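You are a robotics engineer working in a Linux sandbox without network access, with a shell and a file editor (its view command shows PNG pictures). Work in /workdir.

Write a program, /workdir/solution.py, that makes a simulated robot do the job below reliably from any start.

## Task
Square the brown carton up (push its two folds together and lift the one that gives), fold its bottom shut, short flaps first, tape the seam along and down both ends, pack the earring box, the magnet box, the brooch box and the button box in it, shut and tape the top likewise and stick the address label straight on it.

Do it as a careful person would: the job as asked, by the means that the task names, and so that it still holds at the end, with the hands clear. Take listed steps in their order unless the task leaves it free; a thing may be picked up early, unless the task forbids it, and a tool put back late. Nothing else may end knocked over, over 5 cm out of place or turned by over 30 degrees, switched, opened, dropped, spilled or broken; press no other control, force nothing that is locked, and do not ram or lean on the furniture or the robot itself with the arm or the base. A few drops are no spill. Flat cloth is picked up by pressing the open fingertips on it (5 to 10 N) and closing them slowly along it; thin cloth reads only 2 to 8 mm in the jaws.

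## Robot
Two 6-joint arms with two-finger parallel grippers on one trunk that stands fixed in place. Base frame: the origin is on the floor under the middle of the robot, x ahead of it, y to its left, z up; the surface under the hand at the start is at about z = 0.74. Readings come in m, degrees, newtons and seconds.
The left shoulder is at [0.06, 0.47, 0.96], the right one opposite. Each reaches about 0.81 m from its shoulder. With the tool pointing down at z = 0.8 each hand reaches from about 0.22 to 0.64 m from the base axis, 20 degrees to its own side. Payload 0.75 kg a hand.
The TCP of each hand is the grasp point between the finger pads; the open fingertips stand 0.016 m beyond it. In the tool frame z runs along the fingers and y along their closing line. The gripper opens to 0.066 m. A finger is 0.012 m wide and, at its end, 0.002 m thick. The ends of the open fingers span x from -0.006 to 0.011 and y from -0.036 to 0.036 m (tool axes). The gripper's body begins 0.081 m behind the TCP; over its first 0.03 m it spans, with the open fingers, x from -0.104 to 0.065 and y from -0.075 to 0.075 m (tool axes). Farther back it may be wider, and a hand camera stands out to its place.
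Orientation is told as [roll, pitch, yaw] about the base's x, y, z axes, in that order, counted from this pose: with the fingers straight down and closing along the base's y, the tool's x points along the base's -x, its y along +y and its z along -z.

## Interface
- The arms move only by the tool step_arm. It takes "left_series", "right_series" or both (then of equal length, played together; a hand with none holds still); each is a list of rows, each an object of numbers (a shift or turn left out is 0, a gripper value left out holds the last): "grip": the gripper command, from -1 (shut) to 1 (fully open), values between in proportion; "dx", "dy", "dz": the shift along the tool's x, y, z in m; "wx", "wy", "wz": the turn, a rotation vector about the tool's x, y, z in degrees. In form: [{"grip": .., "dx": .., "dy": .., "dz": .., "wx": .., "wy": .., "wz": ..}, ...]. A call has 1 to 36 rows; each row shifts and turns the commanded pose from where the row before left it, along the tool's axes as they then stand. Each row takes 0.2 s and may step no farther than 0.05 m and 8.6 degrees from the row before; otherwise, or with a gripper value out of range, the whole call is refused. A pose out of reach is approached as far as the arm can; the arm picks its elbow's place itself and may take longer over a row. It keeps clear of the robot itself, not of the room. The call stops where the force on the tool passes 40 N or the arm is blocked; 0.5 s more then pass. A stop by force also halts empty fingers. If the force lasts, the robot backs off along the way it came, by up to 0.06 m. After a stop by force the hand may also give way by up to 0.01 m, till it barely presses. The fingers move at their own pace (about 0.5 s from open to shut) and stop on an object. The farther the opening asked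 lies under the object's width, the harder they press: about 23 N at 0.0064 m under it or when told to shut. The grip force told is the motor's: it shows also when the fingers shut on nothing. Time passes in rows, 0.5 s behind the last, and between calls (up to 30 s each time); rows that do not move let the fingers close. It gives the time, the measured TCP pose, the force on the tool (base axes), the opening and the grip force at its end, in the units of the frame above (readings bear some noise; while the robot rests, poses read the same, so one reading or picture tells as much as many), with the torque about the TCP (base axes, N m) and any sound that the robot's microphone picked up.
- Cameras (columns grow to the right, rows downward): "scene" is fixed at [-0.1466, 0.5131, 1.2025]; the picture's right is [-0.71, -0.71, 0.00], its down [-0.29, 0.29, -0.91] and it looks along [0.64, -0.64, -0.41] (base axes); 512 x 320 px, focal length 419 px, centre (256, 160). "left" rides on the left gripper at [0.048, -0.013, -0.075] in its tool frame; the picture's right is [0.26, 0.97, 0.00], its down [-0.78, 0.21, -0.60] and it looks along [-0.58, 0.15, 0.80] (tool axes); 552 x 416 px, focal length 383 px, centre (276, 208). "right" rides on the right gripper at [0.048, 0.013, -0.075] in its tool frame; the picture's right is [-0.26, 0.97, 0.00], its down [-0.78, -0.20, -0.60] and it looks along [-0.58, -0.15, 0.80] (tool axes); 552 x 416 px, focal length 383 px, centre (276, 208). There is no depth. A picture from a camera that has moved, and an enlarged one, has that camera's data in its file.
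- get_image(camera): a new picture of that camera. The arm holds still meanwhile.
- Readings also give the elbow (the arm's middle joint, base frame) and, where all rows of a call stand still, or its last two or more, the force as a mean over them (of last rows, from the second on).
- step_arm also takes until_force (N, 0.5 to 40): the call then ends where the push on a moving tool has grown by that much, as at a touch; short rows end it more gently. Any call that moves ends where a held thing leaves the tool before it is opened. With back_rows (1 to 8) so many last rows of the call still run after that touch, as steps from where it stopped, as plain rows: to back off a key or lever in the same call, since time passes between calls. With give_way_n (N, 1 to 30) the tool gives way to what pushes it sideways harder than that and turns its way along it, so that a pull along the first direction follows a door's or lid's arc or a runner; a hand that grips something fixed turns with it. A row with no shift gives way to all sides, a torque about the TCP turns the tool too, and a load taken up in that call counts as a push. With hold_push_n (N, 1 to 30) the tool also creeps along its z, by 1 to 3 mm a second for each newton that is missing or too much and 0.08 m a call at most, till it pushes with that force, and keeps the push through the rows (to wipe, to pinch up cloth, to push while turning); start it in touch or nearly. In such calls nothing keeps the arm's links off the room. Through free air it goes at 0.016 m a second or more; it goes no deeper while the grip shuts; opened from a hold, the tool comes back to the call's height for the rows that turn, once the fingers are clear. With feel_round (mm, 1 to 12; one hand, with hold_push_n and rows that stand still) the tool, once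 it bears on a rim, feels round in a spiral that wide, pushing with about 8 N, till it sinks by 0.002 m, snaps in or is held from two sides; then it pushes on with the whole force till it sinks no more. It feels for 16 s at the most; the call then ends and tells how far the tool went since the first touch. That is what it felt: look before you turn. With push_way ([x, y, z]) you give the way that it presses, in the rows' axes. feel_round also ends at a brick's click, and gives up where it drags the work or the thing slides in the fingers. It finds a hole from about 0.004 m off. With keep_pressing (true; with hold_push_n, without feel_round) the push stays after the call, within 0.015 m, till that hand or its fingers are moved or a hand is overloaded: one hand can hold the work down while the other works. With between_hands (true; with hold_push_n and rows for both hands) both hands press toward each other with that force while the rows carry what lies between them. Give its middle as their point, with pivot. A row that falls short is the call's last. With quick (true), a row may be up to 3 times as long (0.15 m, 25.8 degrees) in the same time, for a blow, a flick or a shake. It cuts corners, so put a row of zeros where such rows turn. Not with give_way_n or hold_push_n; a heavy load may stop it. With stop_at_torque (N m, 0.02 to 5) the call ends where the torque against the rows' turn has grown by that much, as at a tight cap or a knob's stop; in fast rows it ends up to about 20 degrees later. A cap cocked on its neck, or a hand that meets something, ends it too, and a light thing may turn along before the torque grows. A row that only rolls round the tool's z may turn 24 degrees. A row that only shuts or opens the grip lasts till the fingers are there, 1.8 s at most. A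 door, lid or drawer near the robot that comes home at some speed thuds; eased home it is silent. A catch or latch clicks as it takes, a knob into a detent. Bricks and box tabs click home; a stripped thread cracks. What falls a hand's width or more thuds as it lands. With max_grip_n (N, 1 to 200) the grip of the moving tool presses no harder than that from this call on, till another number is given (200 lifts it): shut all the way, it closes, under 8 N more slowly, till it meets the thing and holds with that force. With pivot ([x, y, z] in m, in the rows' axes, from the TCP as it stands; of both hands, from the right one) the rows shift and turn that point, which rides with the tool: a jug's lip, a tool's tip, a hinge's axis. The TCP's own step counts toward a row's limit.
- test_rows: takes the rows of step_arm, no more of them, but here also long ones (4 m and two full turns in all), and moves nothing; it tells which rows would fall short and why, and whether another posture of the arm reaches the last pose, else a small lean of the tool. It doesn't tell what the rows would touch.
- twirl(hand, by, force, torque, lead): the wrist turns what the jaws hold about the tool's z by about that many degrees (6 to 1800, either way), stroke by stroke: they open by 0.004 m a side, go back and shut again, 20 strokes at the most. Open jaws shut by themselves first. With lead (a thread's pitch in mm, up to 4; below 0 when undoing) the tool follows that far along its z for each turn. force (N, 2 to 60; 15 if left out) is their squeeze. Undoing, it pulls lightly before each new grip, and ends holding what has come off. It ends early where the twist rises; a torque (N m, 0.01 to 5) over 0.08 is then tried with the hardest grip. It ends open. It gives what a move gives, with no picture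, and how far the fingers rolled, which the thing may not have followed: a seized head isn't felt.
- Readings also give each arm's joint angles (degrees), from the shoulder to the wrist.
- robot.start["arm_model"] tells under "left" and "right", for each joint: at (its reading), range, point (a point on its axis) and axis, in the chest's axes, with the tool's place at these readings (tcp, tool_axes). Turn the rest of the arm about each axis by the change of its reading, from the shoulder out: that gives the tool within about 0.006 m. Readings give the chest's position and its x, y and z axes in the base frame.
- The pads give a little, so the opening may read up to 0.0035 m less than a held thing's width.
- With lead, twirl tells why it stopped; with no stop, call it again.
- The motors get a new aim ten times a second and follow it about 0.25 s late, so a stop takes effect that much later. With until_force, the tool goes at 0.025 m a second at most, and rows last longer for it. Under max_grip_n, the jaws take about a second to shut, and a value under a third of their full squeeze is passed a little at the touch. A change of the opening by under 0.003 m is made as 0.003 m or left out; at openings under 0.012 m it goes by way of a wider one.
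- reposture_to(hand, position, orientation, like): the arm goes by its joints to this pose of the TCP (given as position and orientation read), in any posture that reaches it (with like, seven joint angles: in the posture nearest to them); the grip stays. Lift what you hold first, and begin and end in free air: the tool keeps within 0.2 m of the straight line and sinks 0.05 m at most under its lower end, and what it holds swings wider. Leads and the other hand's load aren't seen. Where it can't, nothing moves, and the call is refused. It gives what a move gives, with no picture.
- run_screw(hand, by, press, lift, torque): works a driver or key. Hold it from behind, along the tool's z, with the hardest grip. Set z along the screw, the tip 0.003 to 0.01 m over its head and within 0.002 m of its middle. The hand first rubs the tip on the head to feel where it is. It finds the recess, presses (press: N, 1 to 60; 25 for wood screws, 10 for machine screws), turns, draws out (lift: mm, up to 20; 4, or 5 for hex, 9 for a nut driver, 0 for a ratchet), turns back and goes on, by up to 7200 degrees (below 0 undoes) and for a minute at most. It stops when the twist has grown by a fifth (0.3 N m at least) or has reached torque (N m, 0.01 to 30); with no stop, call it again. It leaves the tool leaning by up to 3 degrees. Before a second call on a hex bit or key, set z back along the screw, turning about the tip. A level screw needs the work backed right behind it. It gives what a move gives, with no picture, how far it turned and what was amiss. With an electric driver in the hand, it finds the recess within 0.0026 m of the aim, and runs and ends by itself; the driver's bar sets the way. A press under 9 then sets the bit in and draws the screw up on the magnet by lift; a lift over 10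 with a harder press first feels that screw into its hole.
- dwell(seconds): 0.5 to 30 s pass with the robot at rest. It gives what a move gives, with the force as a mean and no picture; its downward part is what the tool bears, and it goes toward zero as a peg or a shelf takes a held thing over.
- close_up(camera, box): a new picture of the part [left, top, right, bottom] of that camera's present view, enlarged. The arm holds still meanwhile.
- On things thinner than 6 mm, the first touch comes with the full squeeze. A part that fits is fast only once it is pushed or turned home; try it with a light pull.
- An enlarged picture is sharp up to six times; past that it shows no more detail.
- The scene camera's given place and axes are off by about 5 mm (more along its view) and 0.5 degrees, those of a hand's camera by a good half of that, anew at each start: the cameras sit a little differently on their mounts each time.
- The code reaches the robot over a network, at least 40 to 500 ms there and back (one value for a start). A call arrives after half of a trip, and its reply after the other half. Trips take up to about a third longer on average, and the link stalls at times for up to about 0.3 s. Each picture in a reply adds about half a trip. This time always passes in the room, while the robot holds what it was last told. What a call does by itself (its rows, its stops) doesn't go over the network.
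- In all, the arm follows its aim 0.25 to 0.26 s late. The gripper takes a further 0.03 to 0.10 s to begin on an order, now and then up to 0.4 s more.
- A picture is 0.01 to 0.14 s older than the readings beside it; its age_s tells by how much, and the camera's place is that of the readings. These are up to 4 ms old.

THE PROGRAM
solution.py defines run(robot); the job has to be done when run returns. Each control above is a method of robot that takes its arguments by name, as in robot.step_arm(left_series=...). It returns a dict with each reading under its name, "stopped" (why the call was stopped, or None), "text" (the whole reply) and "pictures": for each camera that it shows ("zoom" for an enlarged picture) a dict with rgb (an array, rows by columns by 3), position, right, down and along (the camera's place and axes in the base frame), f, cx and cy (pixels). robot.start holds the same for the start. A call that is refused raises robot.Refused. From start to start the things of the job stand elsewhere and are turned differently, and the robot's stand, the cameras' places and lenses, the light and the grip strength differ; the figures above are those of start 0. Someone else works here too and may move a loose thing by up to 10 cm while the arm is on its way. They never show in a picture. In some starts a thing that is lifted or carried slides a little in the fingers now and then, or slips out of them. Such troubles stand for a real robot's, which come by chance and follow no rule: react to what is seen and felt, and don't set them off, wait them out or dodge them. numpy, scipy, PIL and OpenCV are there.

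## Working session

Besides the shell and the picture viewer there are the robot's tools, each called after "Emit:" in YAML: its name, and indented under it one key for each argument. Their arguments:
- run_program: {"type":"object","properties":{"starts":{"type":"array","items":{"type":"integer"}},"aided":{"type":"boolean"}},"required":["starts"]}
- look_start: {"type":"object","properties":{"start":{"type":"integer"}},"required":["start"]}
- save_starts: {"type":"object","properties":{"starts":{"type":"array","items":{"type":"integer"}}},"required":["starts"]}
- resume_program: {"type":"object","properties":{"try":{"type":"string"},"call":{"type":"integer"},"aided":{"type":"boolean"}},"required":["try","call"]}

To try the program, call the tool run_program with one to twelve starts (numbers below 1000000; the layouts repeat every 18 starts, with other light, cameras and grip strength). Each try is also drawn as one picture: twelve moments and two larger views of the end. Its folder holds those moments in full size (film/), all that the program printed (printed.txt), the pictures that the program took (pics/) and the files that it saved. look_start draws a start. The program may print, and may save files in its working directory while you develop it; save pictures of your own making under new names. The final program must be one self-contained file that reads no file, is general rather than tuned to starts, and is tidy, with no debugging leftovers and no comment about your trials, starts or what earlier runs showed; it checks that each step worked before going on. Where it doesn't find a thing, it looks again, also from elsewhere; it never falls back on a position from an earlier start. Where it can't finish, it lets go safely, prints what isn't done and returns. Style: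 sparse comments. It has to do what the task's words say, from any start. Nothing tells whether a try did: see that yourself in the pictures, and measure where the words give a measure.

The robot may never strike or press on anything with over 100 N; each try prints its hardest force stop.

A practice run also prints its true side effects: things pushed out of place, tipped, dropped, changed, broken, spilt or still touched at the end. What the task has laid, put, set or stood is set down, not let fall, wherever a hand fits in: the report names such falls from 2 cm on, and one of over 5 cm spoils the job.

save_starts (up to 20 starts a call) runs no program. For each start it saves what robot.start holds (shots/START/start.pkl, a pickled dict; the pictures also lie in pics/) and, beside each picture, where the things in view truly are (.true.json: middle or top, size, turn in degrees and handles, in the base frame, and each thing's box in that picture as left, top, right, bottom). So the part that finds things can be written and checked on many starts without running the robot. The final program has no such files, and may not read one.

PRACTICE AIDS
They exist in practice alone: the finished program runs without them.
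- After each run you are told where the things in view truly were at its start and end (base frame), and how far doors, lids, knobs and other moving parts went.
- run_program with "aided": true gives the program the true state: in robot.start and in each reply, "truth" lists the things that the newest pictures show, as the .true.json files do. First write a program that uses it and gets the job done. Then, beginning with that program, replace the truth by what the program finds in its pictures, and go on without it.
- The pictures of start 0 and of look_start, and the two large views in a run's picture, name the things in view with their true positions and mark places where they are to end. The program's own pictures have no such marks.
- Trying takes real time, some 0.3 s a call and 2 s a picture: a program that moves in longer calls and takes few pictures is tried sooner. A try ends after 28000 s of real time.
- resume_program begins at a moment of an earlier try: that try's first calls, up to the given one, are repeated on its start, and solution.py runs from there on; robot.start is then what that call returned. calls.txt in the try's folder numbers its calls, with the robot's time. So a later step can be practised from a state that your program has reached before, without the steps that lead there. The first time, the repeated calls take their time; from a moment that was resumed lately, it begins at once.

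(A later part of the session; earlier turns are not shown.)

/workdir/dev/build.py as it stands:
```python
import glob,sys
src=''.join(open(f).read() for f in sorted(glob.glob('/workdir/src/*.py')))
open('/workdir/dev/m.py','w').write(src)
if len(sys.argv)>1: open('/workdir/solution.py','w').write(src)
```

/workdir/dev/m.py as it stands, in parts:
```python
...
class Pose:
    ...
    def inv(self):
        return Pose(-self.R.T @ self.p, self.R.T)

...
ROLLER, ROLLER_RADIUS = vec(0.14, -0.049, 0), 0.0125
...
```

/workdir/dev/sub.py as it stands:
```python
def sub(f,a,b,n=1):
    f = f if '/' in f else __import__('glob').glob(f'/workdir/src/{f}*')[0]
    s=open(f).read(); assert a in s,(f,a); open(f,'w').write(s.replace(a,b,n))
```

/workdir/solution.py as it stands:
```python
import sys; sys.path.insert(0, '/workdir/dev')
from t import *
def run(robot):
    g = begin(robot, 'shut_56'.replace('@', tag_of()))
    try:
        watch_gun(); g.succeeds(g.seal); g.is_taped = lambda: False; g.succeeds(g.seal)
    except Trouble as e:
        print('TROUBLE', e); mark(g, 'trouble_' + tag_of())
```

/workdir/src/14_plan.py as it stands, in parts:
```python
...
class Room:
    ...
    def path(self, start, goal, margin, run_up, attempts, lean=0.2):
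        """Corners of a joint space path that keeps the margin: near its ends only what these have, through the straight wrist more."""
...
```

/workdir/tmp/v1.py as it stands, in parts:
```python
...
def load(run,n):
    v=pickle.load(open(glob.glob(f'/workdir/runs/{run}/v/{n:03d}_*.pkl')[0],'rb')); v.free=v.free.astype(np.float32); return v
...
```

```bash
cd /workdir && cat > tmp/e6.py <<'EOF'
import sys; sys.path.insert(0,'/workdir/dev')
from t import *
P=builtins.print
R0,R1=[pickle.load(open(f'/workdir/tmp/res{k}.pkl','rb')) for k in (0,1)]
R=[r for p in zip(R0,R1) for r in p]+R0[len(R1):]
out=[]
for a,b in zip(R,R[1:]):
    if a['name']==b['name'] and a['first'] and not b['first']:
        A=a['H']; B=b['L'] if b['H']['a']<0.55 else b['H']
        d=A['pose'].inv@B['pose']@ROLLER-ROLLER
        F=pickle.load(open(f"/workdir/ck/shut_{a['name'].split('start')[1]}.pkl",'rb')).reading['right_finger_force']
        out.append((-d[2]*1000+B['lat'],F,d[1]*1000,a['name']))
out.sort(); P(len(out))
P(' '.join(f'{n[9:]}:{v:.0f}(F{F:.0f},y{y:.0f})' for v,F,y,n in out))
EOF
python3 tmp/e6.py
```

```text
71
45:-12(F23,y-4) 56:-8(F15,y-22) 56:-5(F15,y-19) 19:-4(F25,y-16) 56:-4(F15,y-19) 56:-3(F15,y-11) 56:-3(F15,y-12) 66:-2(F23,y-3) 56:-2(F15,y-10) 58:-2(F16,y-4) 59:-1(F23,y-3) 61:-1(F25,y-6) 33:-1(F16,y-2) 69:-1(F22,y-3) 58:-1(F16,y-6) 74:-1(F17,y-8) 56:-1(F15,y-2) 58:-0(F16,y-7) 58:-0(F16,y-5) 30:-0(F26,y-2) 30:-0(F26,y-2) 74:-0(F17,y-9) 68:-0(F26,y-5) 33:0(F16,y-2) 45:0(F23,y-5) 73:0(F26,y-6) 65:0(F19,y-8) 58:1(F16,y-8) 58:1(F16,y-7) 40:1(F8,y-10) 62:1(F20,y-8) 32:1(F15,y-6) 62:1(F20,y-7) 20:1(F16,y-10) 58:1(F16,y-5) 30:1(F26,y-3) 64:1(F19,y-3) 20:2(F16,y-10) 73:2(F26,y-5) 69:2(F22,y-3) 45:2(F23,y-6) 72:2(F24,y-6) 67:2(F25,y-7) 40:2(F8,y-3) 20:2(F16,y-12) 58:2(F16,y-5) 57:2(F26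,y-4) 63:2(F25,y-3) 33:3(F16,y-2) 20:3(F16,y-9) 60:3(F24,y-4) 36:3(F16,y-10) 64:3(F19,y-3) 57:4(F26,y-9) 59:4(F23,y-5) 20:4(F16,y-9) 66:4(F23,y-6) 19:4(F25,y-10) 75:4(F15,y-2) 58:4(F16,y-8) 34:5(F23,y-6) 69:5(F22,y-5) 75:5(F15,y-2) 70:6(F26,y-1) 71:6(F22,y-7) 34:7(F23,y-3) 71:10(F22,y-3) 65:10(F19,y-6) 60:10(F24,y-5) 67:11(F25,y-6) 63:13(F25,y-9)
```

```bash
cd /workdir && python3 - <<'EOF'
import sys; sys.path.insert(0,'dev')
from sub import sub
sub('30', "if views and arm and fit.agreement < 0.65:", "if views and arm and fit.agreement < (0.55 if name == 'gun' else 0.65):")
EOF
dev/tq 090 | cut -c1-150; dev/tq 089 | grep -v " ok" | cut -c1-150; grep -n "tape_on\|TROUBLE\|obs.*gun.*,1[0-9][0-9][0-9]\]" runs/090_start58/log.txt | cut -c1-120
```

```text
56 #264 28 Hr.r.r.r.r.r.r.r.r.r.r.r -91/9 H -94/10 r -103/9 r -112/-8  -112/-26 ...S gun d 26 BAD
56 #404 24 Hr.r.r.r.......S. -90/6 H -92/7  -101/5  -108/-12  -107/-27 ... gun d 24 BAD
56 #543 24 Hr.r.r.r.r.r.r..r.rr.r.r -88/6 H -90/5  -100/5  -111/-11  -110/-28 ..S. gun d 20 BAD
56 #675 24 Hr.r.r.r......S.. -88/6 H -90/6  -99/5  -106/-13  -105/-27 ... gun d 24 BAD
56 #812 24 Hr.r.r.r......S.. -86/9 H -90/10  -99/10  -106/-8  -105/-25 ... gun d 16 BAD
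58 #291 28 Hr.r..r..r.r..r.r.r.r -89/6 H -90/6 r -100/5 r -109/-11 r -108/-29 ...S gun d 7 ok
58 #678 28 Hr.r.r.r.r.r.r...rr.. -90/4 HSr -86/4  -101/3 Sr -113/-9 r -113/-28 Sr...S gun d 17 BAD
58 #803 24 Hr.r.r.r.r.r.r..r.r.r.r -88/3 H -87/3  -99/2 Sr -106/-11 r -106/-28 Sr..r.S gun d 7 BAD
58 #935 24 Hr.r.r.r.r.r.r..r.r.rr.r -90/4 H -90/4 r -103/2 rr -108/-12 rSr -107/-30 ..r.S gun d 6 ok
67 #211 28 Hr.r.r.r..r.r..r.r.r.r -88/8 H -90/8 r -100/6 r -115/-13 r -113/-31 ...S gun d 7 ok
67 #613 24 Hr.r.r.rr.r.r.r..r.r.r.r -82/5 H -84/4  -94/3 r -112/-15 rSr -110/-34 ..r.S gun d 11 ok
68 #309 28 Hr.r.r.r..r.r..r.r.r.r -88/8 H -90/8 r -98/7 r -112/-12 r -111/-31 ...S gun d 5 ok
68 #706 28 Hr.r.r.r..r.r..r.r.r.r -85/9 H -86/8 r -97/7 r -110/-12 r -108/-31 Sr..r.S gun d 6 ok
69 #215 28 Hr.r.r.r.r.r.r....Sr. -86/6 HSr -89/7  -98/6 r -112/-12 r -111/-29 ...S gun d 13 BAD
69 #335 24 Hr.r.r.r..r.r..r.r.r. -87/7 Hr -89/6 r -98/5 r -112/-11 r -111/-29 ...S gun d 14 ok
69 #853 28 Hr.r.r.r..r.r..r.r.r.r -86/8 H -88/8 r -98/6 r -111/-9 r -110/-29 Sr..r.S gun d 6 ok
70 #230 28 Hr.r.r.r..r.r..r.r.r.r -89/11 Hr -94/11  -103/10 r -116/-11 r -116/-28 r...S gun d 20 ok
71 #313 28 Hr.r.r.r.r.r.r.r.r.r.r.r -86/9 H -90/8  -99/7 rr -115/-12 r -114/-30 ...S gun d 8 ok
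71 #689 28 Hr..r.r.r.r.r..r.r.r.r -87/7 H -92/7 r -100/6 r -115/-10 r -114/-29 rSr..r.S gun d 8 ok
72 #272 28 Hr.r.r.r..r.r..r.r.r.r -89/8 H -92/10 r -99/10 r -113/-11 r -112/-31 ...S gun d 4 ok
72 #686 28 Hr.r.r.rr.r.r.r..r.r.rr.r -83/7 H -85/6 r -96/5 r -111/-12 r -109/-32 Sr..r.S gun d 6 ok
73 #232 28 Hr.r.r.r.r.r.r.r.r.r.rr.r -88/11 H -91/11 r -103/10 rr -117/-11  -117/-28 r...S gun d 9 ok
73 #603 28 Hr.r.r.r..r.r..r.r.r.r -89/12 Hr -91/11  -102/11 r -114/-8 r -114/-27 r.Sr..S gun d 5 ok
74 #245 28 Hr.r.r.r..r.r..r.r.rr.r -88/7 H -90/7 r -100/5 r -110/-15 r -110/-32 ...S gun d 9 ok
74 #614 28 Hr.r.r.r.r.r.r..r.r.r.r -90/5 H -90/5 r -102/3 r -112/-11  -112/-29 rSr..r.S gun d 8 ok
75 #285 28 Hr.r.r.rr..r.r..r.r.r.r -88/5 H -90/8 r -99/5 r -109/-9 r -107/-29 ...S gun d 6 ok
75 #727 28 Hr.r.r.r..r.r..r.r.r.r -88/3 H -91/4 r -100/2  -107/-8 r -107/-28 Sr...S gun d 4 ok
58 #294 28 H...rr..r.r..r.r.r.r -92/4 H -91/6 r -102/5 r -110/-10 r -109/-30 ...S gun d 6 BAD
58 #820 28 H...r..r.r..r.r.r.r -90/7 H -90/7 r -102/6 r -110/-10 r -110/-28 Sr..r.S gun d 9 BAD
58 #949 24 Hr...Sr.r.r.r..r.r.r.r -92/7 Hrr -91/7 r -104/5  -108/-9  -108/-27 ...S gun d 5 BAD
64 #654 28 Hr.r.r.r.r.r.r..r.r.r.r -87/3 H -89/4  -98/3 r -116/-17 r -115/-34 Sr.r.r.S gun d 6 BAD
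76:   obs #286-290 gun [526,-240,1153] yaw -52 d4 a0.81/90 s1.4 err [-1,-1,0] 1s
115:   obs #358-363 gun [531,-236,1146] yaw -35 d7 a0.66/142 s1.2 err [0,-1,-1] 2s
118:   tape_on #372-378 True
119:   tape_on #378-382 True
120:   tape_on #382-385 True
190:   obs #671-677 gun [530,-233,1078] yaw -19 d18 a0.61/228 s1.8 err [1,3,5] 3s
229:   obs #747-750 gun [526,-246,1070] yaw -74 d17 a0.74/112 s1.6 err [0,-2,0] 1s
232:   tape_on #759-770 False
233:TROUBLE 770 seal2 Trouble('the tape does not cover the seam')
238:   tape_on #778-785 False
242:   obs #798-802 gun [532,-241,1079] yaw -45 d3 a0.83/118 s1.4 err [0,-2,1] 1s
284:   obs #867-872 gun [534,-239,1076] yaw -33 d7 a0.71/174 s1.2 err [-1,-1,-2] 2s
287:   tape_on #880-887 True
288:   tape_on #887-895 False
289:TROUBLE 895 seal2 Trouble('the tape does not cover the seam')
294:   tape_on #903-906 True
295:   tape_on #906-914 False
299:   obs #928-934 gun [531,-243,1079] yaw -58 d8 a0.72/157 s1.1 err [-1,-2,0] 2s
342:   obs #1001-1006 gun [536,-242,1075] yaw -38 d6 a0.71/160 s1.2 err [-1,-1,-3] 2s
345:   tape_on #1015-1022 True
346:   tape_on #1022-1024 True
347:   tape_on #1024-1027 True
```

```bash
cd /workdir && python3 dev/build.py x && python3 -c "import ast;ast.parse(open('solution.py').read())" && (python3 -m pyflakes solution.py 2>&1 | head) ; wc solution.py; grep -n "print(\|open(\|TODO\|truth\|#.*start\|#.*trial" solution.py; sed -n 1,30p solution.py; cp solution.py tmp/sol_092.py; cp -r src tmp/src_092
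```

```text
python3.13: No module named pyflakes
  2492  15909 131680 solution.py
2454:            print(f'Trouble in {action.__name__}: {trouble}')
2492:    print('Not done: ' + ', '.join(undone) if undone else 'The carton is packed, taped and labelled.')
"""Erects a flat carton, tapes its bottom, packs four boxes, tapes its top and labels it."""
import copy
from contextlib import suppress
from functools import cache
from itertools import product

import cv2
import numpy as np
from scipy import ndimage
from scipy.spatial.transform import Rotation

X, Y, Z = np.eye(3)
TABLE = 0.74
HANDS = ('left', 'right')
DOWN = np.diag([-1.0, 1.0, -1.0])
CUBE = np.array(list(product((-1, 1), repeat=3)))


class Trouble(Exception):
    pass


class Strayed(Trouble):
    pass


def vec(*v):
    return np.array(v, float)
```

```bash
cd /workdir && cat src/40_job.py
```

```text
# ---------------------------------------------------------------- the job

TIP = vec(0.003, 0, 0.016)


def with_point(R, point, at):
    """The tool pose with axes R that puts its own point at the given place."""
    return Pose(at - R @ point, R)


class Job(Seer):
    def __init__(self, robot):
        super().__init__(robot)
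        self.steadied = self.unrolling = False
        self.stacks, self.failures = {1: 0.0, -1: 0.0}, 0

    @property
    def carton(self):
        return self.things['carton']

    def reach(self, name, way, options, what, gap=None, touch=(), instead=dict, **more):
        """Brings the hands to the start of the best way and looks again, till the thing is where it was planned for."""
        self.review()
        for attempt in range(4):
            choices = self.enter(way, options, what, gap, (name, *touch), instead(), **more)
            ways = self.unmoved(name) and way(*choices)
            if ways:
                self.move(**{h: poses[0] for h, poses in ways.items()}, rest=1)
                self.settle(*ways)
                return choices
            self.follow(name)
        raise Trouble(f'the {name} does not stay in place')

    def along(self, ways, part, **options):
        return self.move(**{h: poses[part] for h, poses in ways.items()}, **options)

    def room_for(self, *placings, name='carton'):
        """The gap round these placings; the leaflet gives way a little, and the label's overhang counts as thick."""
        things = self.things | {'leaflet': self.things['leaflet'].at(self.things['leaflet'].pose + 0.003 * X),
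                                'overhang': Thing(self.things['feeder'].label, [((0, -0.038, -0.02), (0.08, 0.038, 0))])}
        others = Solid([b for other, t in things.items() if other not in (name, 'table') for b in t.blocks()])
        return others.distance(np.vstack([thing.outline() for thing in placings])).min()

    # ------------------------------------------------------------ moving the carton

    @staticmethod
    def clasp(carton, arm, roll, slant, swing):
        """The fingertips bear on an end wall, so that the wrist has room for a quarter turn."""
        R = spin(0, swing - (roll + carton.roll) / 2) @ spin(1, arm.side * (slant - 90)) @ spin(2, 90 - 90 * arm.side) @ DOWN
        return [carton.middle @ with_point(R, TIP * [-1, 1, 1], vec(-arm.side * (Carton.END + out), 0, -0.022 * (roll == -180)))
                for out in (0.025, -0.007)]

    @staticmethod
    def cage(carton, arm, diagonal, lean, azimuth, flip):
        """The open fingers have an upright edge of the carton between them."""
        out = vec(-arm.side, diagonal * arm.side, 0)
        toward = spin(2, heading(out) + azimuth * diagonal) @ Y
        R = turn(lean * toward) @ spin(2, heading(out) + flip) @ DOWN
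        tips = np.array([[(x, y, 0.016) for x in (-0.004, 0.01)] for y in (-0.033, 0.033)]) @ R.T
        inmost = (tips * out).min(1).max(0)
        on = carton.lid @ Pose(out * (vec(Carton.END, Carton.SIDE, 0) - inmost) - Z * (0.018 + tips[..., 2].max()), R)
        hand = np.delete(arm.hand(0.066), [17, 18, 21, 22], 0)
        if (Solid(carton.blocks()).distance(on @ hand[:, :3]) - hand[:, 3] * np.where(np.arange(len(hand)) < 17, 1.2, 0.5)).min() > 0:
            return [on + carton.lid.R @ out * 0.022, on]

    def carry_plan(self, get_carton, places, roll):
        """Way and options for both hands to roll the carton by a quarter turn, or to slide it."""
        rolling = roll != get_carton().roll

        @cache
        def route(carton, place):
            stops = [carton.resting(*s) for s in np.linspace((*carton.middle.p[:2], carton.yaw, carton.roll), (*place, roll), 9)]
            poses = [s.middle + 0.015 * rolling * Z for s in stops] + [stops[-1].middle - 0.003 * rolling * Z]
            return [pose @ stops[0].middle.inv for pose in poses] if self.room_for(*stops[1:]) > min(0.01, self.room_for(carton)) else None

        @cache
        def holds(carton, grip):
            return [(self.clasp if rolling else self.cage)(carton, arm, *grip) for arm in self.arms.values()]

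        def way(place, grip):
            moves, both = route(get_carton(), place), holds(get_carton(), grip)
            if moves and all(both):
                return {hand: [off, on] + [move @ on for move in moves] + [moves[-1] @ off] for hand, (off, on) in zip(HANDS, both)}

        grips = ([(abs(swing) / 150 + (slant - 10) / 60, (roll, slant, swing)) for slant in (10, 16) for swing in (0, -15, 15)]
                 if rolling else [(abs(grip[1] - 32) / 200 + abs(grip[2] - 30) / 200, grip)
                                  for grip in product((1, -1), (20, 32, 44, 56), (15, 30, 40), (0, 180))])
        return way, [(cost + more, tuple(place), grip) for cost, *place in places for more, grip in grips]

    def carry(self, places, roll):
        way, options = self.carry_plan(lambda: self.carton, places, roll)
        place, grip = self.reach('carton', way, options, 'move the carton', 0.066, instead=lambda: {'carton': None})
        ways, before = way(place, grip), self.carton
        self.along(ways, np.s_[1:2], step=0.008, rest=1)
        self.along(ways, np.s_[2:-1], step=0.014, twist=4, rest=2)
        self.along(ways, np.s_[-1:], step=0.008, rest=1)
        self.things['carton'] = before.resting(*place, roll)
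        self.observe('carton', [before.resting(*place, before.roll)])

    def can_carry(self, carton, places, roll, least):
        return self.choose(*self.carry_plan(lambda: carton, places, roll), 0.066, ['carton'], {'carton': None}, enough=0, least=least)

    def bring(self, roll, places, near=0.015):
        """Carries the carton till it stands at one of the places (cost, x, y, yaw), rolled as asked."""
        for attempt in range(7):
            carton = self.carton
            if carton.roll == roll and any(norm(carton.middle.p[:2] - (x, y)) < near and abs(carton.yaw - yaw) < 350 * near
                                           for cost, x, y, yaw in places if cost < 0.1 + attempt):
                return
            square_on = abs(carton.yaw + 90) < 30 or carton.roll == 90
            to = carton.roll + int(np.clip(roll - carton.roll, -90, 90)) * square_on
            if self.can_carry(carton, places, to, 0.15 * (attempt < 2 and carton.roll == 90)):
                self.carry(places, to)
            elif carton.roll % 180 == 0:
                self.carry([(cost + abs(y - carton.middle.p[1]), x, y, yaw) for y in (-0.08, -0.03) for cost, x, y, yaw in self.bench(y)], carton.roll)
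            else:
                self.draw_near(places, to)
        raise Trouble('the carton cannot be brought into place')

    def draw_near(self, places, roll):
        """One hand drags the lying carton to where both can take it."""
        carton = self.carton
        shifts = sorted(np.array(list(product(np.arange(-0.1, 0.07, 0.02), np.arange(-0.09, 0.16, 0.03), [0]))), key=norm)
        for least, shift in product((0.4, 0.1), shifts):
            there = carton.at(carton.pose + shift)
            if (norm(shift) > 0.01 and there.middle.p[0] > self.edge + 0.08 and self.drag_way(0, shift)
                    and self.can_carry(there, places[:1] + places[9:10], roll, least)):
                return self.drag(shift)
        raise Trouble('there is no room to take the carton')

    def bench(self, y=-0.03):
        return [(abs(dx) * 5 + abs(dy) * 3 + abs(turned) / 100, self.depth + dx, y + dy, turned - 88)
                for dx, dy, turned in product((0, -0.02, 0.02), (0, -0.025, 0.025), (0, 10))]

    # ------------------------------------------------------------ flaps

    def short_flaps(self, most):
        def tip(arm, side, aside, angle, off):
            lid, a, lean = self.carton.lid, np.radians(angle), np.interp(angle, (90, 135, 170), (30, 15, -3))
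            R = spin(1, -arm.side * lean) @ spin(0, 15 * side) @ spin(2, 90 * side) @ DOWN
            u = 0.1065 - 0.04 * np.sin(a) + off * np.cos(a)
            return lid @ with_point(R, TIP, vec(-arm.side * u, side * aside, 0.04 * np.cos(a) + off * np.sin(a) - 0.0045))

        def way(side, aside):
            first = min(self.carton.upper[1::2].min() - 10, 60)
            steps = [(first, 0.02)] + [(a, 0.004) for a in np.linspace(first, most, 14)] + [(a, 0.008) for a in np.linspace(most, 60, 8)]
            return {h: [tip(arm, side, aside, *step) for step in steps] for h, arm in self.arms.items()}

        options = [(abs(aside - 0.025) * 10, side, aside) for side in (1, -1) for aside in (0.025, 0.015)]
        ways = way(*self.reach('carton', way, options, 'fold the short flaps', 0.0,
                               instead=lambda: {'carton': self.carton.folded(1, most)}))
        self.along(ways, np.s_[1:15], step=0.012, rest=1)
        self.call('dwell', seconds=4)
        self.along(ways, np.s_[15:], step=0.015, rest=1)
        self.things['carton'] = self.carton.folded(1, most - 70)
        self.observe('carton', angles=self.carton.upper_index[1::2])

    def long_flaps(self, to):
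        """Folds both long flaps to that angle, below 0 outward; spread ones are raised by their edges, between open jaws."""
        face, gap = np.sign(to), 0.04 * (0 < to < 90)

        def tips(arm, side, lean, apart):
            first, R = self.carton.long_flap(side * arm.side), spin(1, -arm.side * lean) @ spin(2, 90 - 90 * arm.side) @ DOWN
            steps = [(first, 0.018)] + [(a, 0.004) for a in np.linspace(first, to, 10)] + [(to, -0.006)]
            for angle, off in steps + [(a, 0.01) for a in np.linspace(to, to - face * 50, 4)]:
                sin, cos, off = np.sin(np.radians(angle)), np.cos(np.radians(angle)), face * off
                if gap:
                    v, z = 0.0785 - gap / 2 - sin * (0.076 if sin < 0 else 0.058) + off, 0.056 * cos
                else:
                    v, z = 0.0765 - 0.06 * sin + (off + face * 0.006) * cos, 0.06 * cos + off * sin
                yield self.carton.lid @ with_point(R, vec(0.009, 0, 0.016), vec(-arm.side * apart, side * arm.side * v, z))

        def way(*choices):
            ways = {hand: list(tips(arm, *choices)) for hand, arm in self.arms.items()}
            return {hand: [poses[0] + 0.03 * Z] + poses + [poses[-1] + 0.03 * Z] for hand, poses in ways.items()}

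        options = [(abs(lean - 42) / 60 + (apart - 0.04) * 10, side, lean, apart)
                   for side, lean, apart in product((1, -1), (42, 34, 50), (0.04, 0.055))]
        ways = way(*self.reach('carton', way, options, 'fold the long flaps', gap,
                               instead=lambda: {'carton': self.carton.folded(0, to)}))
        self.along(ways, np.s_[1:13], step=0.01, rest=1)
        self.call('dwell', seconds=4)
        self.along(ways, np.s_[13:], step=0.012, rest=1)
        self.things['carton'] = self.carton.folded(0, to - face * 40)
        self.observe('carton', angles=self.carton.upper_index[::2])

    def shut(self, places):
        for most in (160, 166, 172):
            if self.carton.upper[1::2].min() < 82:
                if self.carton.upper[::2].max() > 15:
                    self.long_flaps(-60)
                self.bring(self.carton.roll, places, near=0.03)
                self.short_flaps(most)
            if self.carton.upper[1::2].min() > 82:
                if self.carton.upper[::2].min() < -12:
                    self.long_flaps(35)
                self.long_flaps(90)
                if self.carton.upper[::2].min() > 30:
                    return
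        raise Trouble('the flaps do not fold')

    # ------------------------------------------------------------ boxes

    @staticmethod
    def box_way(get_box, hand):
        def way(turned, askew, tilt, sway, off):
            box = get_box()
            pose = (box.pose @ Pose(0 * Z, spin(2, turned)) @ Pose((off, 0, max(box.size[2] - 0.008, 0.022)), spin(2, askew))
                    @ Pose(0 * Z, spin(0, sway) @ spin(1, -tilt) @ DOWN))
            return {hand: [pose - 0.04 * pose.R[:, 2] + 0.02 * Z, pose, pose + 0.04 * Z]}
        return way

    @staticmethod
    def box_grips(box, packing=False):
        length = box.size[0]
        ways = product(range(0, 360, 90 if length < 0.055 else 180), *(((0,), (22, 26), (0,), (0,)) if packing else
                       ((0, 15, -15), (22, 10, 0, 35, -15, 46, -30, -42), (0, 13, -13), (0, length / 2 - 0.017, 0.017 - length / 2))))
        return [(abs(tilt - 22) / 300 + abs(sway) / 60 + abs(askew) / 60 + 0.12 * bool(off), turned, askew, tilt, sway, off)
                for turned, askew, tilt, sway, off in ways]

    def can_take(self, box, hand, packing=False, least=0.1):
        instead = {box.name: box} | ({'carton': self.open_carton()} if packing else {})
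        return self.choose(self.box_way(lambda: box, hand), self.box_grips(box, packing), 0.066, [box.name, 'table', 'beyond'], instead,
                           enough=0, least=least)

    def take_box(self, name, hand, packing=False):
        way = self.box_way(lambda: self.things[name], hand)
        for attempt in range(4):
            grip = self.reach(name, way, self.box_grips(self.things[name], packing), f'pick the {name} up', 0.066, ['table', 'beyond'])
            (_, on, above), box = way(*grip)[hand], self.things[name]
            self.move(**{hand: on}, step=0.012, rest=1)
            if abs(self.grip(hand, 0, rest=4, max_grip_n=14) - box.size[1]) < 0.006:
                self.hold(hand, name, box)
                self.move(**{hand: above}, step=0.015, rest=1)
                if self.holds(hand):
                    return
            self.let_go(hand, 0.066)
            self.move(**{hand: above}, step=0.015, rest=1)
            self.observe(name)
        raise Trouble(f'the {name} cannot be picked up')

    def holds(self, hand):
        return self.arms[hand].gap > 0.012

    def let_go(self, hand, gap):
        arm = self.arms[hand]
        if arm.load:
            self.things[arm.load[0]] = self.known(arm.load[0])
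        arm.load, arm.held, arm.weight = None, np.zeros((0, 4)), 0.0
        self.grip(hand, gap, rest=2)

    def box_grip(self, hand):
        """The tool in the frame of the box it holds, that frame turned so that x runs across the jaws."""
        grip = self.arms[hand].load[1].pose.inv
        return Pose(0 * Z, spin(2, -90 * round((heading(grip.R[:, 1]) - 90) / 90))) @ grip

    def set_down(self, hand, places, instead=None):
        """Sets the held box down at one of the places (cost, x, y), if possible so that the left hand can take it up well."""
        self.check_grip(self.arms[hand].load[0])
        name, box = self.arms[hand].load
        others = [t for other, t in {**self.things, **(instead or {})}.items() if other not in ('table', 'beyond')]
        solid = Solid([b for t in others for b in t.blocks()]
                      + [Block(t.pose, (-0.014, -0.047, 0), (0.014, 0.047, 0.02)) for t in others if isinstance(t, Box)])
        outline, grip = box.at(Pose(0 * Z)).blocks()[0].points(0.015), self.box_grip(hand)

        def way(x, y, yaw, ready):
            place = flat(x, y, yaw)
            points, poses = place @ outline, [place @ grip + Z * up for up in (0.05, 0.0005)]
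            if (points[:, 0].min() > self.edge and points[:, 1].max() < 0.355 and solid.distance(points).min() > 0.008
                    and (not ready or self.can_take(box.at(place), 'left', hand == 'left', 0.35))):
                return {hand: poses}

        options = [(cost + 0.03 * (yaw % 90 > 0) + 0.2 * (norm(self.known(name).pose.p[:2] - (x, y)) < 0.02) + 0.4 * (not ready), x, y, yaw, ready)
                   for cost, x, y in places for yaw, ready in product(range(0, 360, 30), (True, False))]
        above, on = way(*self.enter(way, options, f'put the {name} aside', None, ['table', 'beyond'], instead, enough=0.3)[:3], False)[hand]
        self.settle(hand)
        self.move(**{hand: on}, step=0.01, rest=2)
        self.let_go(hand, 0.066)
        self.move(**{hand: above}, step=0.015, rest=1)
        self.observe(name)

    def put_by(self, hand):
        """The right hand puts its box within the left one's reach, the left hand out of the carton's way."""
        if hand == 'right':
            self.set_down(hand, [(np.hypot(x - 0.34, y - 0.02) * 3, x, y)
                                 for x, y in product(np.arange(0.29, 0.48, 0.02), np.arange(-0.08, 0.12, 0.02))])
        else:
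            self.set_down(hand, [((0.33 - y) * 3 + abs(x - self.edge) * 0.3, x, y)
                                 for x, y in product(self.edge + np.arange(0.027, 0.3, 0.015), np.arange(0.2, 0.331, 0.016))],
                          {'later': self.open_carton()})

    def park(self, name):
        box = self.things[name]
        for hand in ('right', 'left')[bool(self.can_take(box, 'left') or not self.can_take(box, 'right')):]:
            self.take_box(name, hand)
            self.put_by(hand)

    def pack(self, name):
        """Sets the box on the lower of two stacks, which stand in the middle to leave the short flaps room."""
        if not self.can_take(self.things[name], 'left', packing=True):
            self.park(name)
        self.take_box(name, 'left', packing=True)
        length, width, height = self.left.load[1].size
        side, under = min(self.stacks.items(), key=lambda stack: stack[1])

        def way(short, lean):
            """The hand comes in leaning toward its shoulder, or the wrist would be out of reach."""
            floor = self.carton.lid - Z * (2 * Carton.LID - Carton.BOARD - under - short)
            on = floor @ Pose(Y * side * (Carton.WIDE / 2 - length / 2 - 0.003), spin(2, side * 90)) @ self.box_grip('left')
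            stops = (0.012, 0.215 - under), (0.012, 0.15 - under), (0.012, 0.1 - under), (0, 0.06 - under), (0, -0.002)
            return {'left': [on.about(floor.p, -floor.R[:, 1] * (lean + 55 * up)) + floor.R @ vec(-0.15 * up, -side * inward, up) for inward, up in stops]}

        options = [(short * 10 + lean / 60, short, lean) for short, lean in product((0, 0.004, 0.008), (0, 5))]
        self.reach('carton', way, options, f'pack the {name}', touch=[*BOXES, 'table'], enough=0)
        self.check_grip(name)
        poses = way(*self.enter(way, options, f'pack the {name}', touch=[*BOXES, 'carton', 'table'], enough=0))['left']
        self.move(left=poses[1:], step=0.01, rest=2)
        self.let_go('left', width + 0.008)
        self.move(left=[poses[-1] + 0.03 * Z] + poses[-2::-1], step=0.015, rest=1)
        if self.find_box(name):
            self.stacks[side] += height

    def find_box(self, name):
        """Strikes the box off if it is in the carton, and tells so; else finds it outside."""
        if self.carton.roll != -180 or not self.contains(name):
            self.observe(name)
            if (np.abs(self.carton.lid.inv @ self.things[name].pose.p + Carton.LID * Z) > (0.09, 0.06, Carton.LID)).any():
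                return False
        return bool(self.things.pop(name))
```

Emit:
run_program:
  starts: [76,77,78,79,80,81,82,87,88,92,93]
  aided: false

```text
start 76: the program ran to its end; ended at 1527 s after 826 calls; force stops 0; side effects: none; picture: runs/092_start76/film.png
truly, at the start (base frame, m): earring box middle [0.385, -0.035, 0.753], turned 159.0 degrees; brown carton inside top [0.44, -0.21, 0.818], turned -113.0 degrees; magnet box middle [0.426, 0.149, 0.755], turned -79.0 degrees; brooch box middle [0.515, -0.047, 0.752], turned 108.0 degrees; button box middle [0.394, 0.244, 0.754], turned 3.0 degrees; address label middle [0.572, 0.095, 0.815], turned -85.0 degrees; brown carton back wall middle [0.421, -0.364, 0.751], turned to 178.0 degrees (shut 90.0, open 0.0); brown carton back bottom flap middle [0.342, -0.331, 0.751], turned to 0.0 degrees (shut 90.0, open 0.0); brown carton right wall middle [0.41, -0.392, 0.744], turned to 2.0 degrees (shut 90.0, open 0.0); brown carton right bottom flap middle [0.334, -0.36, 0.744], turned to -0.0 degrees (shut 90.0, open 0.0); brown carton back top flap middle [0.501, -0.398, 0.751], turned to 0.0 degrees (shut 90.0, open 0.0); brown carton right top flap middle [0.486, -0.424, 0.744], turned to -0.0 degrees (shut 90.0, open 0.0); brown carton front bottom flap middle [0.4, -0.193, 0.742], turned to 0.0 degrees (shut 90.0, open 0.0); brown carton left wall middle [0.491, -0.198, 0.748], turned to 2.0 degrees (shut 90.0, open 0.0); brown carton left bottom flap middle [0.415, -0.166, 0.748], turned to 0.0 degrees (shut 90.0, open 0.0); brown carton front top flap middle [0.559, -0.259, 0.742], turned to 0.0 degrees (shut 90.0, open 0.0)
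truly, at the end (base frame, m): brown carton middle [0.457, -0.08, 0.79], turned -41.0 degrees; address label middle [0.384, -0.164, 0.84], turned -131.0 degrees; toadstool stem middle [0.346, 0.416, 0.768], turned -90.0 degrees; corner log middle [0.346, 0.46, 0.779], turned -90.0 degrees; toadstool stem middle [0.394, 0.416, 0.768], turned -90.0 degrees; corner log middle [0.394, 0.46, 0.779], turned -90.0 degrees; brown carton back top flap middle [0.38, -0.167, 0.838], turned to 90.3 degrees (shut 90.0, open 0.0); corner log middle [0.346, 0.504, 0.779], turned -90.0 degrees; brown carton back wall middle [0.355, -0.195, 0.79], turned to 90.0 degrees (shut 90.0, open 0.0); corner log middle [0.394, 0.504, 0.779], turned -90.0 degrees; brown carton right top flap middle [0.458, -0.183, 0.834], turned to 90.0 degrees (shut 90.0, open 0.0); brown carton left top flap middle [0.354, -0.093, 0.834], turned to 90.0 degrees (shut 90.0, open 0.0); brown carton right wall middle [0.486, -0.209, 0.79], turned to 90.0 degrees (shut 90.0, open 0.0); brown carton front top flap middle [0.432, -0.109, 0.838], turned to 90.2 degrees (shut 90.0, open 0.0); toadstool cap middle [0.51, 0.375, 0.749], turned 90.0 degrees; toadstool cap middle [0.51, 0.445, 0.749], turned 90.0 degrees
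truly, parts that move: brown carton back wall turns from 90 (shut) to 0 (open) degrees: 178 at the start, 45 to 178 on the way, 90 at the end; brown carton back bottom flap turns from 90 (shut) to 0 (open) degrees: 0 at the start, 0 to 90.4 on the way, 90 at the end; brown carton right wall turns from 90 (shut) to 0 (open) degrees: 2 at the start, 2 to 135 on the way, 90 at the end; brown carton right bottom flap turns from 90 (shut) to 0 (open) degrees: -0 at the start, -0 to 147.4 on the way, 89.7 at the end; brown carton back top flap turns from 90 (shut) to 0 (open) degrees: 0 at the start, -74.7 to 90.3 on the way, 90.3 at the end; brown carton right top flap turns from 90 (shut) to 0 (open) degrees: -0 at the start, -0 to 142.1 on the way, 90 at the end; brown carton front bottom flap turns from 90 (shut) to 0 (open) degrees: 0 at the start, 0 to 90.3 on the way, 90 at the end; brown carton left wall turns from 90 (shut) to 0 (open) degrees: 2 at the start, 2 to 135 on the way, 90 at the end
The carton is packed, taped and labelled.

start 77: the program ran to its end; ended at 1430 s after 740 calls; force stops 0; side effects: none; picture: runs/092_start77/film.png
truly, at the start (base frame, m): brown carton middle [0.456, -0.104, 0.742], turned -86.0 degrees; earring box middle [0.369, 0.282, 0.753], turned -91.0 degrees; brown carton inside top [0.414, -0.107, 0.818], turned -86.0 degrees; magnet box middle [0.487, 0.079, 0.755], turned 148.0 degrees; brooch box middle [0.381, 0.07, 0.752], turned 163.0 degrees; button box middle [0.46, 0.252, 0.754], turned -63.0 degrees; address label middle [0.665, 0.21, 0.815], turned -82.0 degrees; brown carton left bottom flap middle [0.372, -0.079, 0.748], turned to 0.0 degrees (shut 90.0, open 0.0); brown carton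 front bottom flap middle [0.37, -0.11, 0.742], turned to 0.0 degrees (shut 90.0, open 0.0); brown carton back bottom flap middle [0.38, -0.259, 0.751], turned to 0.0 degrees (shut 90.0, open 0.0); brown carton left wall middle [0.454, -0.074, 0.748], turned to 2.0 degrees (shut 90.0, open 0.0); brown carton right bottom flap middle [0.385, -0.289, 0.744], turned to -0.0 degrees (shut 90.0, open 0.0); brown carton back wall middle [0.466, -0.254, 0.751], turned to 178.0 degrees (shut 90.0, open 0.0); brown carton right wall middle [0.468, -0.284, 0.744], turned to 2.0 degrees (shut 90.0, open 0.0); brown carton left top flap middle [0.537, -0.069, 0.748], turned to 0.0 degrees (shut 90.0, open 0.0); brown carton front top flap middle [0.543, -0.099, 0.742], turned to 0.0 degrees (shut 90.0, open 0.0)
truly, at the end (base frame, m): brown carton middle [0.465, -0.086, 0.79], turned -46.0 degrees; address label middle [0.387, -0.164, 0.84], turned -135.0 degrees; brown carton back top flap middle [0.384, -0.169, 0.838], turned to 90.3 degrees (shut 90.0, open 0.0); brown carton back wall middle [0.357, -0.196, 0.79], turned to 91.1 degrees (shut 90.0, open 0.0); brown carton right top flap middle [0.459, -0.19, 0.834], turned to 90.0 degrees (shut 90.0, open 0.0); toadstool stem middle [0.396, 0.516, 0.768], turned -90.0 degrees; corner log middle [0.396, 0.56, 0.779], turned -90.0 degrees; toadstool stem middle [0.444, 0.516, 0.768], turned -90.0 degrees; brown carton right wall middle [0.486, -0.217, 0.79], turned to 88.9 degrees (shut 90.0, open 0.0); brown carton left top flap middle [0.363, -0.091, 0.834], turned to 90.0 degrees (shut 90.0, open 0.0); brown carton front top flap middle [0.438, -0.113, 0.838], turned to 90.2 degrees (shut 90.0, open 0.0); corner log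 middle [0.444, 0.56, 0.779], turned -90.0 degrees; brown carton back bottom flap middle [0.384, -0.169, 0.742], turned to 90.0 degrees (shut 90.0, open 0.0); corner log middle [0.396, 0.604, 0.779], turned -90.0 degrees; corner log middle [0.444, 0.604, 0.779], turned -90.0 degrees; brown carton left wall middle [0.336, -0.065, 0.79], turned to 88.9 degrees (shut 90.0, open 0.0)
truly, parts that move: brown carton left bottom flap turns from 90 (shut) to 0 (open) degrees: 0 at the start, 0 to 144.2 on the way, 89.7 at the end; brown carton front bottom flap turns from 90 (shut) to 0 (open) degrees: 0 at the start, 0 to 90.3 on the way, 90 at the end; brown carton back bottom flap turns from 90 (shut) to 0 (open) degrees: 0 at the start, 0 to 90.4 on the way, 90 at the end; brown carton left wall turns from 90 (shut) to 0 (open) degrees: 2 at the start, 2 to 135 on the way, 88.9 at the end; brown carton right bottom flap turns from 90 (shut) to 0 (open) degrees: -0 at the start, -0 to 151.1 on the way, 89.7 at the end; brown carton back wall turns from 90 (shut) to 0 (open) degrees: 178 at the start, 45 to 178 on the way, 91.1 at the end; brown carton right wall turns from 90 (shut) to 0 (open) degrees: 2 at the start, 2 to 135 on the way, 88.9 at the end; brown carton left top flap turns from 90 (shut) to 0 (open) degrees: 0 at the start, 0 to 148.5 on the way, 90 at the end
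The carton is packed, taped and labelled.

start 78: the program ran to its end; ended at 1472 s after 765 calls; force stops 0; side effects: none; picture: runs/092_start78/film.png
truly, at the start (base frame, m): brown carton middle [0.387, -0.141, 0.742], turned -61.0 degrees; earring box middle [0.307, 0.031, 0.753], turned 9.0 degrees; brown carton inside top [0.35, -0.162, 0.818], turned -61.0 degrees; magnet box middle [0.317, 0.154, 0.755], turned 155.0 degrees; brooch box middle [0.486, 0.232, 0.752], turned 33.0 degrees; button box middle [0.331, 0.261, 0.754], turned 162.0 degrees; address label middle [0.585, 0.18, 0.815], turned -97.0 degrees; brown carton left bottom flap middle [0.3, -0.155, 0.748], turned to 0.0 degrees (shut 90.0, open 0.0); brown carton left wall middle [0.373, -0.115, 0.748], turned to 2.0 degrees (shut 90.0, open 0.0); brown carton front bottom flap middle [0.311, -0.183, 0.742], turned to 0.0 degrees (shut 90.0, open 0.0); brown carton left top flap middle [0.445, -0.075, 0.748], turned to 0.0 degrees (shut 90.0, open 0.0); brown carton front top flap middle [0.463, -0.1, 0.742], turned to 0.0 degrees (shut 90.0, open 0.0); brown carton back bottom flap middle [0.384, -0.314, 0.751], turned to 0.0 degrees (shut 90.0, open 0.0); brown carton back wall middle [0.459, -0.273, 0.751], turned to 178.0 degrees (shut 90.0, open 0.0); brown carton right bottom flap middle [0.402, -0.339, 0.744], turned to -0.0 degrees (shut 90.0, open 0.0); brown carton back top flap middle [0.535, -0.231, 0.751], turned to 0.0 degrees (shut 90.0, open 0.0)
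truly, at the end (base frame, m): brown carton middle [0.466, -0.083, 0.79], turned -44.0 degrees; address label middle [0.388, -0.163, 0.84], turned -134.0 degrees; brown carton back top flap middle [0.385, -0.166, 0.838], turned to 90.3 degrees (shut 90.0, open 0.0); toadstool stem middle [0.346, 0.466, 0.768], turned -90.0 degrees; corner log middle [0.346, 0.51, 0.779], turned -90.0 degrees; brown carton back wall middle [0.359, -0.193, 0.79], turned to 90.0 degrees (shut 90.0, open 0.0); toadstool stem middle [0.394, 0.466, 0.768], turned -90.0 degrees; corner log middle [0.394, 0.51, 0.779], turned -90.0 degrees; brown carton right top flap middle [0.462, -0.186, 0.834], turned to 90.0 degrees (shut 90.0, open 0.0); corner log middle [0.346, 0.554, 0.779], turned -90.0 degrees; corner log middle [0.394, 0.554, 0.779], turned -90.0 degrees; brown carton right wall middle [0.489, -0.212, 0.79], turned to 90.0 degrees (shut 90.0, open 0.0); brown carton left top flap middle [0.363, -0.091, 0.834], turned to 90.0 degrees (shut 90.0, open 0.0); brown carton front top flap middle [0.439, -0.11, 0.838], turned to 90.2 degrees (shut 90.0, open 0.0); toadstool cap middle [0.51, 0.425, 0.749], turned 90.0 degrees; red tape gun middle [0.448, -0.536, 0.769], turned 1.0 degrees
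truly, parts that move: brown carton left bottom flap turns from 90 (shut) to 0 (open) degrees: 0 at the start, 0 to 149.8 on the way, 89.7 at the end; brown carton left wall turns from 90 (shut) to 0 (open) degrees: 2 at the start, 2 to 135 on the way, 90 at the end; brown carton front bottom flap turns from 90 (shut) to 0 (open) degrees: 0 at the start, 0 to 90.3 on the way, 90 at the end; brown carton left top flap turns from 90 (shut) to 0 (open) degrees: 0 at the start, 0 to 150.6 on the way, 90 at the end; brown carton front top flap turns from 90 (shut) to 0 (open) degrees: 0 at the start, -71.8 to 90.4 on the way, 90.2 at the end; brown carton back bottom flap turns from 90 (shut) to 0 (open) degrees: 0 at the start, 0 to 90.3 on the way, 90 at the end; brown carton back wall turns from 90 (shut) to 0 (open) degrees: 178 at the start, 45 to 178 on the way, 90 at the end; brown carton right bottom flap turns from 90 (shut) to 0 (open) degrees: -0 at the start, -0 to 151.9 on the way, 89.8 at the end
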